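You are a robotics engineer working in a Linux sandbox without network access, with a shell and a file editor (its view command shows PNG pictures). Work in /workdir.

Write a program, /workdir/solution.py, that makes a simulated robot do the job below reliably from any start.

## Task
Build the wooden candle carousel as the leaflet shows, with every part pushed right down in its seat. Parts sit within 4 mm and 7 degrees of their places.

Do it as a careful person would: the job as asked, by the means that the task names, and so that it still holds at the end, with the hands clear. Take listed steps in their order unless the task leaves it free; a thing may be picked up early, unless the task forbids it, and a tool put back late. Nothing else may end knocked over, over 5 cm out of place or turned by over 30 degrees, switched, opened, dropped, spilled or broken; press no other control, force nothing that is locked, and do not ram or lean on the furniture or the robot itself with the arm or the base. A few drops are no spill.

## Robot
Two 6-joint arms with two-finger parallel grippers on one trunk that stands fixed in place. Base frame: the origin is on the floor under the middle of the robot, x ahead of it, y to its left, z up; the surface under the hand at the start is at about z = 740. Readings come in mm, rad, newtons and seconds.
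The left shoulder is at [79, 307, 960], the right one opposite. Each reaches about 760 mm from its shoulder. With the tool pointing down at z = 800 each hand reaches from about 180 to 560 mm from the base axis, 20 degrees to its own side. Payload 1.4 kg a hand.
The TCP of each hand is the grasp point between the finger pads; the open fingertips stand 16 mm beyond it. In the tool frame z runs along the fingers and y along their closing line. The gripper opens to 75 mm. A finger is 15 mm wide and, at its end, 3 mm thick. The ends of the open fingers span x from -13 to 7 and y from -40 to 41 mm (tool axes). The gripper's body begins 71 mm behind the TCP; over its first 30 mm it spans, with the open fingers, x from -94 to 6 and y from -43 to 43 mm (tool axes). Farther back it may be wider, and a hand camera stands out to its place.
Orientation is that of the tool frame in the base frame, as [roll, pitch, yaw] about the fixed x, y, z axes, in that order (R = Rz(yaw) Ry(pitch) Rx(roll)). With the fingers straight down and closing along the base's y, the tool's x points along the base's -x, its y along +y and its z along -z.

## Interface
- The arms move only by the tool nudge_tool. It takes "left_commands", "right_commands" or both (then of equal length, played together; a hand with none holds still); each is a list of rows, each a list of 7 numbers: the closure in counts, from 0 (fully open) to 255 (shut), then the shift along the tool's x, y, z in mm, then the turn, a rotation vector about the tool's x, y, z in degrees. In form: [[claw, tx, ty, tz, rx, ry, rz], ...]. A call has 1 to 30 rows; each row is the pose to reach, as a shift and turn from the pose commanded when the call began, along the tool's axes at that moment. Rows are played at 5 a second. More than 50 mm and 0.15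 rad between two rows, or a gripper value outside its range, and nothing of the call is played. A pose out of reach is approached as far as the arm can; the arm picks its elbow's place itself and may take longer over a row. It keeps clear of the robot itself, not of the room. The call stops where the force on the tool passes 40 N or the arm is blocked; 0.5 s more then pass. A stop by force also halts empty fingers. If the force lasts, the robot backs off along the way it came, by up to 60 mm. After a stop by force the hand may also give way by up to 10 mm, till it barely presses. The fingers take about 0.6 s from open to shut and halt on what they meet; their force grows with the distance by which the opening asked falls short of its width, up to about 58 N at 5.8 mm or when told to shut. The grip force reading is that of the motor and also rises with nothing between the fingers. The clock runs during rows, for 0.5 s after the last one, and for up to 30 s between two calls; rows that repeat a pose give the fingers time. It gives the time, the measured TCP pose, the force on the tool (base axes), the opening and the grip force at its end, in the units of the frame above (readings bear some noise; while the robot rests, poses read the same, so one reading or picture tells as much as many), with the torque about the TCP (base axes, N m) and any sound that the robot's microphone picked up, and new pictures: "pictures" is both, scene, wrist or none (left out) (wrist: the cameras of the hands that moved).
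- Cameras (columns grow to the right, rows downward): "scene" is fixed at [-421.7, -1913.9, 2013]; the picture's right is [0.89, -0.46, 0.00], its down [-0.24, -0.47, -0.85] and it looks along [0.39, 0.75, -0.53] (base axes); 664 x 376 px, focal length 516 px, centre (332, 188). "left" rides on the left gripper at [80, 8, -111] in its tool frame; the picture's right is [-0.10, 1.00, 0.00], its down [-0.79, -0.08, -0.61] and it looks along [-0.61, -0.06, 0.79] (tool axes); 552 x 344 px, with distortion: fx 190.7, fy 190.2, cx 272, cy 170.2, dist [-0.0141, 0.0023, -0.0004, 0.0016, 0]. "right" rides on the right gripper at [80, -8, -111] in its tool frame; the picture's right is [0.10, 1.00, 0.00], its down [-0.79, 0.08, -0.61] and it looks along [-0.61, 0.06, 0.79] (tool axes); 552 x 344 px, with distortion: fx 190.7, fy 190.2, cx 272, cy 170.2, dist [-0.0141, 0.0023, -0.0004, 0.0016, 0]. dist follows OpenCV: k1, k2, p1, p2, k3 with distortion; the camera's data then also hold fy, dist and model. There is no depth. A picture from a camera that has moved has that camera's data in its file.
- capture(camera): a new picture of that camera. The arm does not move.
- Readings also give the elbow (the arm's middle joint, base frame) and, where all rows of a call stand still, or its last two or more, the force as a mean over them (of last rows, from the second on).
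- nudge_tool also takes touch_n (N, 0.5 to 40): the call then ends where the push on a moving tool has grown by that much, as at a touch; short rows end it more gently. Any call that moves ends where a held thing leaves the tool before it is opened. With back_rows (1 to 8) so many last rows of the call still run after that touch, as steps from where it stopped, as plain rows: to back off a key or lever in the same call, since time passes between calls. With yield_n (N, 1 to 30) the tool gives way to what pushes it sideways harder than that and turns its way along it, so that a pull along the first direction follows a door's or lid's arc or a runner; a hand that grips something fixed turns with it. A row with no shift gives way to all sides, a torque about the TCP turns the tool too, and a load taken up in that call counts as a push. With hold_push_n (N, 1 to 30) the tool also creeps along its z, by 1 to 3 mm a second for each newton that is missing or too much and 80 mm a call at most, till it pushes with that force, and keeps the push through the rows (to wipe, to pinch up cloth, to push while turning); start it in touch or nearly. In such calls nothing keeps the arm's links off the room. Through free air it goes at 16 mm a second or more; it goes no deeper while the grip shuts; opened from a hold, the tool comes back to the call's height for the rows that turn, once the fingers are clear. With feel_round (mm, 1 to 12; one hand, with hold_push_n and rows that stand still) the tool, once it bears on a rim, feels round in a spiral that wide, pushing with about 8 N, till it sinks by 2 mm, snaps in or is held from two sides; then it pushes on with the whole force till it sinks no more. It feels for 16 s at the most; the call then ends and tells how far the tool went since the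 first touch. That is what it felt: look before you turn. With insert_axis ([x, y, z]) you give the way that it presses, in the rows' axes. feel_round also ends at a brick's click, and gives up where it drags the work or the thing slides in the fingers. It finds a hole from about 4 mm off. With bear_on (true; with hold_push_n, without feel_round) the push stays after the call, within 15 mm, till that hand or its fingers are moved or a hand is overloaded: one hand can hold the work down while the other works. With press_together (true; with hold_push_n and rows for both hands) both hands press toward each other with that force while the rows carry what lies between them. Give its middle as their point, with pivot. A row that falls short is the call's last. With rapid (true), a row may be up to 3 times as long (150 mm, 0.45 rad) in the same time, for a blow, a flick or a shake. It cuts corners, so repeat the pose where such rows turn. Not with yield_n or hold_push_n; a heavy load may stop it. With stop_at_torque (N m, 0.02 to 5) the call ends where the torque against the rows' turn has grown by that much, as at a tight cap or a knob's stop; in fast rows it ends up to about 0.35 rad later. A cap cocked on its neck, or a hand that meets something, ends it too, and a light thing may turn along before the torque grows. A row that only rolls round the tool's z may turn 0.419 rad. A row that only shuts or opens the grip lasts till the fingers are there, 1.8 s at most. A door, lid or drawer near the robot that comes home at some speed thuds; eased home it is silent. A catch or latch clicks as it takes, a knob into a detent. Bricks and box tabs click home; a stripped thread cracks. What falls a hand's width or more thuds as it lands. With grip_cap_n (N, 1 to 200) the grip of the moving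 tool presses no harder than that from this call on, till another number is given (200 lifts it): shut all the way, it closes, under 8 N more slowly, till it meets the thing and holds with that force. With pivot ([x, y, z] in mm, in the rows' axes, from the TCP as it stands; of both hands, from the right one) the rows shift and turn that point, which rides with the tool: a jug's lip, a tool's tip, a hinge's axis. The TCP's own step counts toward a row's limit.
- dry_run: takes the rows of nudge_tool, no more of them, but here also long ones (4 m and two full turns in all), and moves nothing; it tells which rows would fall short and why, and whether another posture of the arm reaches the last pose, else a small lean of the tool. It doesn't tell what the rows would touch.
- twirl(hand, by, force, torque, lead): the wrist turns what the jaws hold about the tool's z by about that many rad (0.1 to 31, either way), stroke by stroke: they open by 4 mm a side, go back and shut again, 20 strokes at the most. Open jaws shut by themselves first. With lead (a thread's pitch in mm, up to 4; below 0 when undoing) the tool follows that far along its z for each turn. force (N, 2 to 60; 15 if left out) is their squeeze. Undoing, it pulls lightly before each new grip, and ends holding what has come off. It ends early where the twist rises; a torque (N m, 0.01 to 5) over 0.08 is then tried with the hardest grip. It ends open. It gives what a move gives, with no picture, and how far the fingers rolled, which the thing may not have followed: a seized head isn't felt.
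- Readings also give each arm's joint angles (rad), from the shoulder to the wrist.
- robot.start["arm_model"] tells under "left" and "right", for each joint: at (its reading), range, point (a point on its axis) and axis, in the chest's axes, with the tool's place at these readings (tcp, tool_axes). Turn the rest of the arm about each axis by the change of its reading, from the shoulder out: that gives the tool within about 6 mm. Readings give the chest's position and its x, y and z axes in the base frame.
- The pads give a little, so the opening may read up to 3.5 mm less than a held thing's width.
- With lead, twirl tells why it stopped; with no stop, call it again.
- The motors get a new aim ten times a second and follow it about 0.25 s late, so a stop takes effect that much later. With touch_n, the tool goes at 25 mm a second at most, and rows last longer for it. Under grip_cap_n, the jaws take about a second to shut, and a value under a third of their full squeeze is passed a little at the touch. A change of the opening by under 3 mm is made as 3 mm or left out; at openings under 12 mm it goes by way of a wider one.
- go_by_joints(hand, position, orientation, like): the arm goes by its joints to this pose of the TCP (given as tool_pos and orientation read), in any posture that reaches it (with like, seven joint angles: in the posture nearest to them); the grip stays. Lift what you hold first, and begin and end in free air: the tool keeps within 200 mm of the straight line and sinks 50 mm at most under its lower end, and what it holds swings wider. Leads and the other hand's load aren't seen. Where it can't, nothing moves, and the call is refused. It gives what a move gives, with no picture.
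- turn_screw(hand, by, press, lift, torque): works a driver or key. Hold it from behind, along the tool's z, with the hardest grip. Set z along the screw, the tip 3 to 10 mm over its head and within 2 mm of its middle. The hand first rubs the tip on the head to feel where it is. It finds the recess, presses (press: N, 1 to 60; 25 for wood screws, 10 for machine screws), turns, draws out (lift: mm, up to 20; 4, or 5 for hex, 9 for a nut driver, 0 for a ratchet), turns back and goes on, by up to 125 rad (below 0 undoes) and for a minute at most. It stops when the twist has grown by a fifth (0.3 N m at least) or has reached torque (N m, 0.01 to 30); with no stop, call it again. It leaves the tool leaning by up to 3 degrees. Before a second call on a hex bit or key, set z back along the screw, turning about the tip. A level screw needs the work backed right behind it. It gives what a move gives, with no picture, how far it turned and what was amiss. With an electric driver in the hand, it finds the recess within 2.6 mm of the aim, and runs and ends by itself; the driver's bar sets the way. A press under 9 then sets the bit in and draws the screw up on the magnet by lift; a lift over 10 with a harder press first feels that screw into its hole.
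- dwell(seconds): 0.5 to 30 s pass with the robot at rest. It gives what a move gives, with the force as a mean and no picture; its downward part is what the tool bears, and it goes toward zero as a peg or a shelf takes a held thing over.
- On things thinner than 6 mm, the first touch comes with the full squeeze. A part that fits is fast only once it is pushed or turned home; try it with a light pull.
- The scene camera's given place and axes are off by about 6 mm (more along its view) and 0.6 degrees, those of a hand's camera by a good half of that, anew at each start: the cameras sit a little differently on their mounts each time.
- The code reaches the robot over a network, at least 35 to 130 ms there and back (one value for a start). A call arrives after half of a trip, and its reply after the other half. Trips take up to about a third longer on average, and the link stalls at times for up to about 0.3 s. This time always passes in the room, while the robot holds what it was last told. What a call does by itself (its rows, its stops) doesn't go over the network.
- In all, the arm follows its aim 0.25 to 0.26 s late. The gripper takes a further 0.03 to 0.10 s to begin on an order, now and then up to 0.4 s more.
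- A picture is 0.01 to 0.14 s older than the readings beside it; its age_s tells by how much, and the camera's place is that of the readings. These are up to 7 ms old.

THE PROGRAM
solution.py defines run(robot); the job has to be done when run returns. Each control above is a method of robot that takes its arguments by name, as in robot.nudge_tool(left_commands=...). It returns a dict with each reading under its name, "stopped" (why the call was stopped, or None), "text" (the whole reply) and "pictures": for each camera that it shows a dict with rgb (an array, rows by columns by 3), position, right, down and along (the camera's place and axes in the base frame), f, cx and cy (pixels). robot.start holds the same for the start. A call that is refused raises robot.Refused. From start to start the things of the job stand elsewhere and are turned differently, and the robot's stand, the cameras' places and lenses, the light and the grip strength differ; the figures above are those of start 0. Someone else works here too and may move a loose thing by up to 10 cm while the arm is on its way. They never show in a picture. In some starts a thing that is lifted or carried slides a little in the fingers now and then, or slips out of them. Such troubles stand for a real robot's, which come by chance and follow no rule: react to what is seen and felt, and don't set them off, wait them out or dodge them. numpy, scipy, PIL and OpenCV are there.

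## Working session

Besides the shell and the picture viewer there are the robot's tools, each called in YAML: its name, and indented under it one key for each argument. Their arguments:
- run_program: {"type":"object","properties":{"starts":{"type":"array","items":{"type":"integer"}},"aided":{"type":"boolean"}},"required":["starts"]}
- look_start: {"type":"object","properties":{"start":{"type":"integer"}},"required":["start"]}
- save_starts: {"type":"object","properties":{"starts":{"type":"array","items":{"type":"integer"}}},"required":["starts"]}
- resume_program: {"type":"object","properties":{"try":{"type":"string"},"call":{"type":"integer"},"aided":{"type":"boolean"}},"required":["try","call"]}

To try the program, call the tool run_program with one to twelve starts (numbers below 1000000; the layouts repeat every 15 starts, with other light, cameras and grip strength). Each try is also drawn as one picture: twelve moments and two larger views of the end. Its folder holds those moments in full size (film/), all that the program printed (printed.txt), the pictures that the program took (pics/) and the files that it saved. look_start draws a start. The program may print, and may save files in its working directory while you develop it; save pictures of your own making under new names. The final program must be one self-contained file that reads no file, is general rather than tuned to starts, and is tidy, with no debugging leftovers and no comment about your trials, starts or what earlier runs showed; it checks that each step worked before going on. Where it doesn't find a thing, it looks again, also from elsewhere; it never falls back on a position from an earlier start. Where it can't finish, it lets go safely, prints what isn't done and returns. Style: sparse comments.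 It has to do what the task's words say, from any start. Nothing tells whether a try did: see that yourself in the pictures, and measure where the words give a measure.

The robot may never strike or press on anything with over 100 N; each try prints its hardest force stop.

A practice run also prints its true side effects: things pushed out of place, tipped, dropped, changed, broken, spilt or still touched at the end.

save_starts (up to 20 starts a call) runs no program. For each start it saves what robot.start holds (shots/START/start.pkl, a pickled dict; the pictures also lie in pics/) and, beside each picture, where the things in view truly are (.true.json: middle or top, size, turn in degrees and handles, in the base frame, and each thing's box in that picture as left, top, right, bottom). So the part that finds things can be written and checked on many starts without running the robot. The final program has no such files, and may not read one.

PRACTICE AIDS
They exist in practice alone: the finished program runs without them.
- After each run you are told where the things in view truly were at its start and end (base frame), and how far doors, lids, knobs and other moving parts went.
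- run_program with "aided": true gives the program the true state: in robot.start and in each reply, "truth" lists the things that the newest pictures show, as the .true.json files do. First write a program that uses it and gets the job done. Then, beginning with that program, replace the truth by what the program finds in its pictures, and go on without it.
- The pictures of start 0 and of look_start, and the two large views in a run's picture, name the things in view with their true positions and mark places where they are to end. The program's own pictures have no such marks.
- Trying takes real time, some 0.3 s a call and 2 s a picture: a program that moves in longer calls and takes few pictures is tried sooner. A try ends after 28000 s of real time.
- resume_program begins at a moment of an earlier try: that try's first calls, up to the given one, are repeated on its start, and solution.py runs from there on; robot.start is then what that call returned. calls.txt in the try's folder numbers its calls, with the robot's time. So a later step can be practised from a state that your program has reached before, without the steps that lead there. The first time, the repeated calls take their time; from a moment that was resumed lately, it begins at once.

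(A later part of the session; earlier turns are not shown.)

View /workdir/v/e1.png

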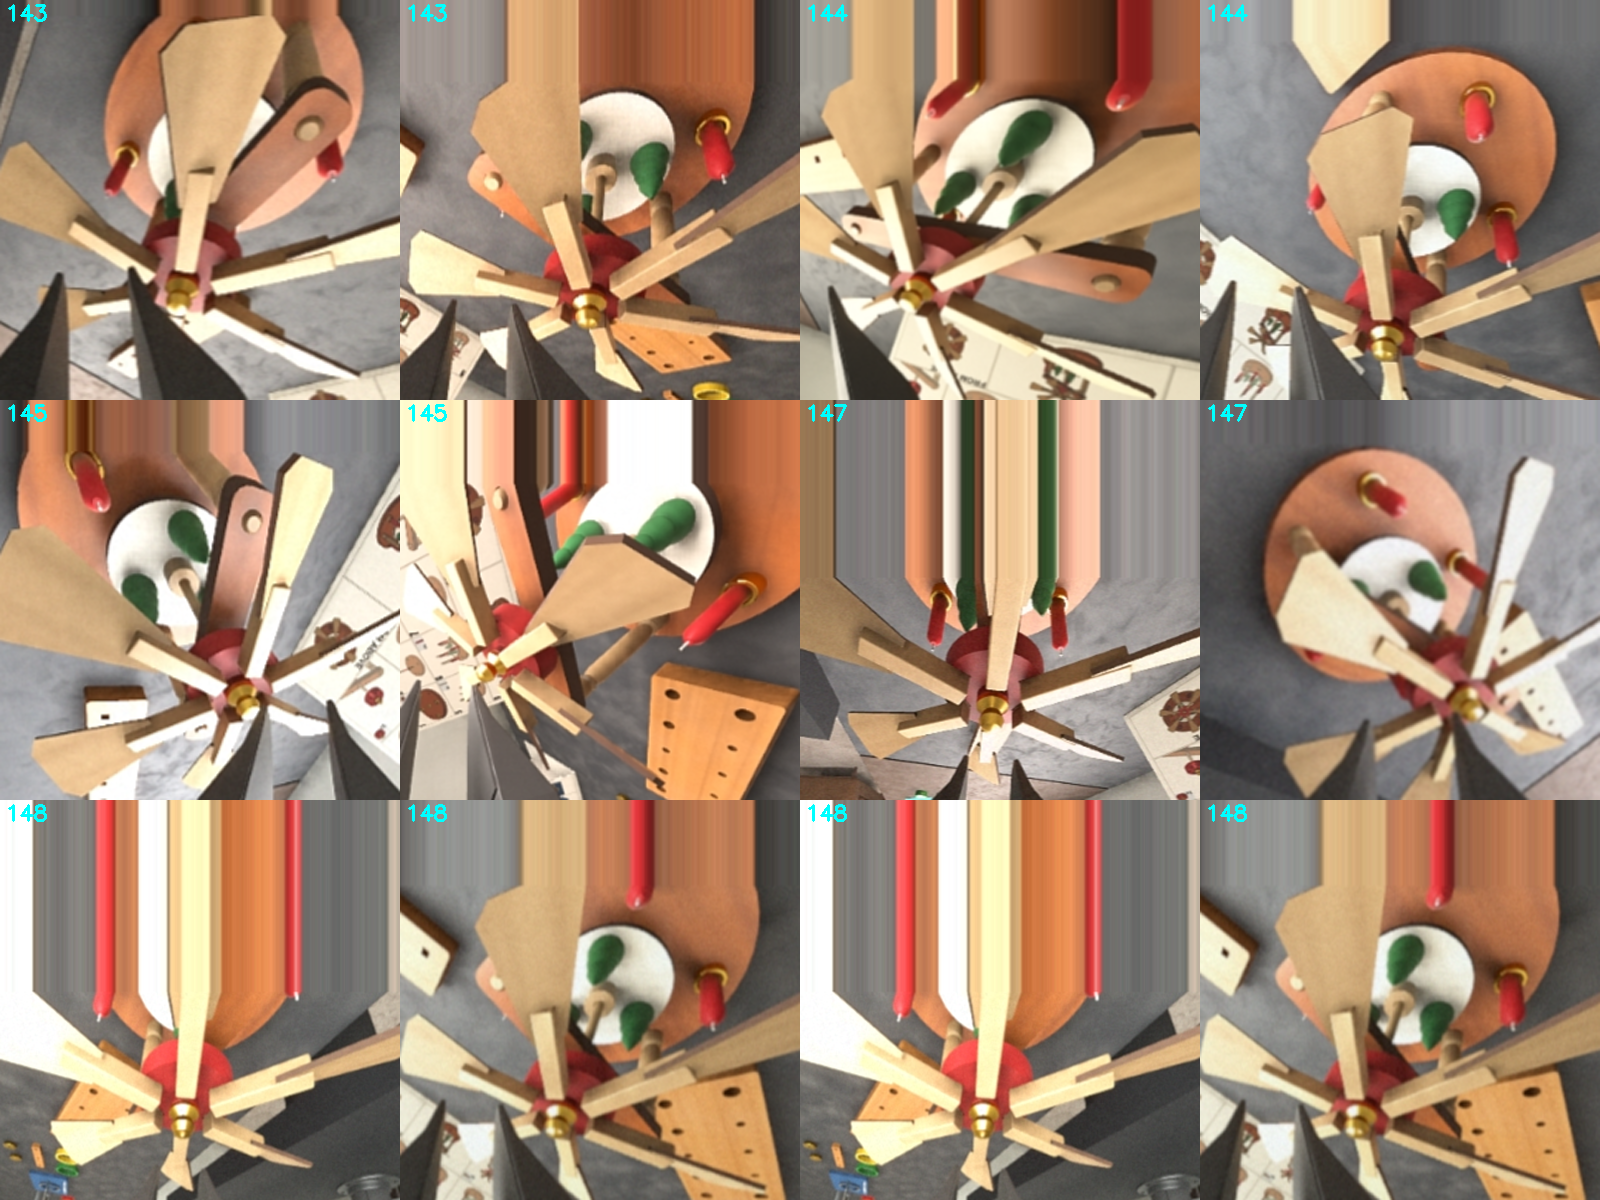

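View /workdir/v/e2.png

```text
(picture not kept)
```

```bash
cd /workdir; cp solution.py keep/final_045.py; python3 -m py_compile solution.py && grep -c "" solution.py; grep -n "^import\|^from" solution.py
```

```text
3129
2:import collections
3:import contextlib
4:import copy
5:import functools
6:import itertools
8:import cv2
9:import numpy as np
10:from scipy import ndimage
11:from scipy.linalg import block_diag
12:from scipy.spatial import ConvexHull, cKDTree
13:from scipy.spatial.transform import Rotation
```

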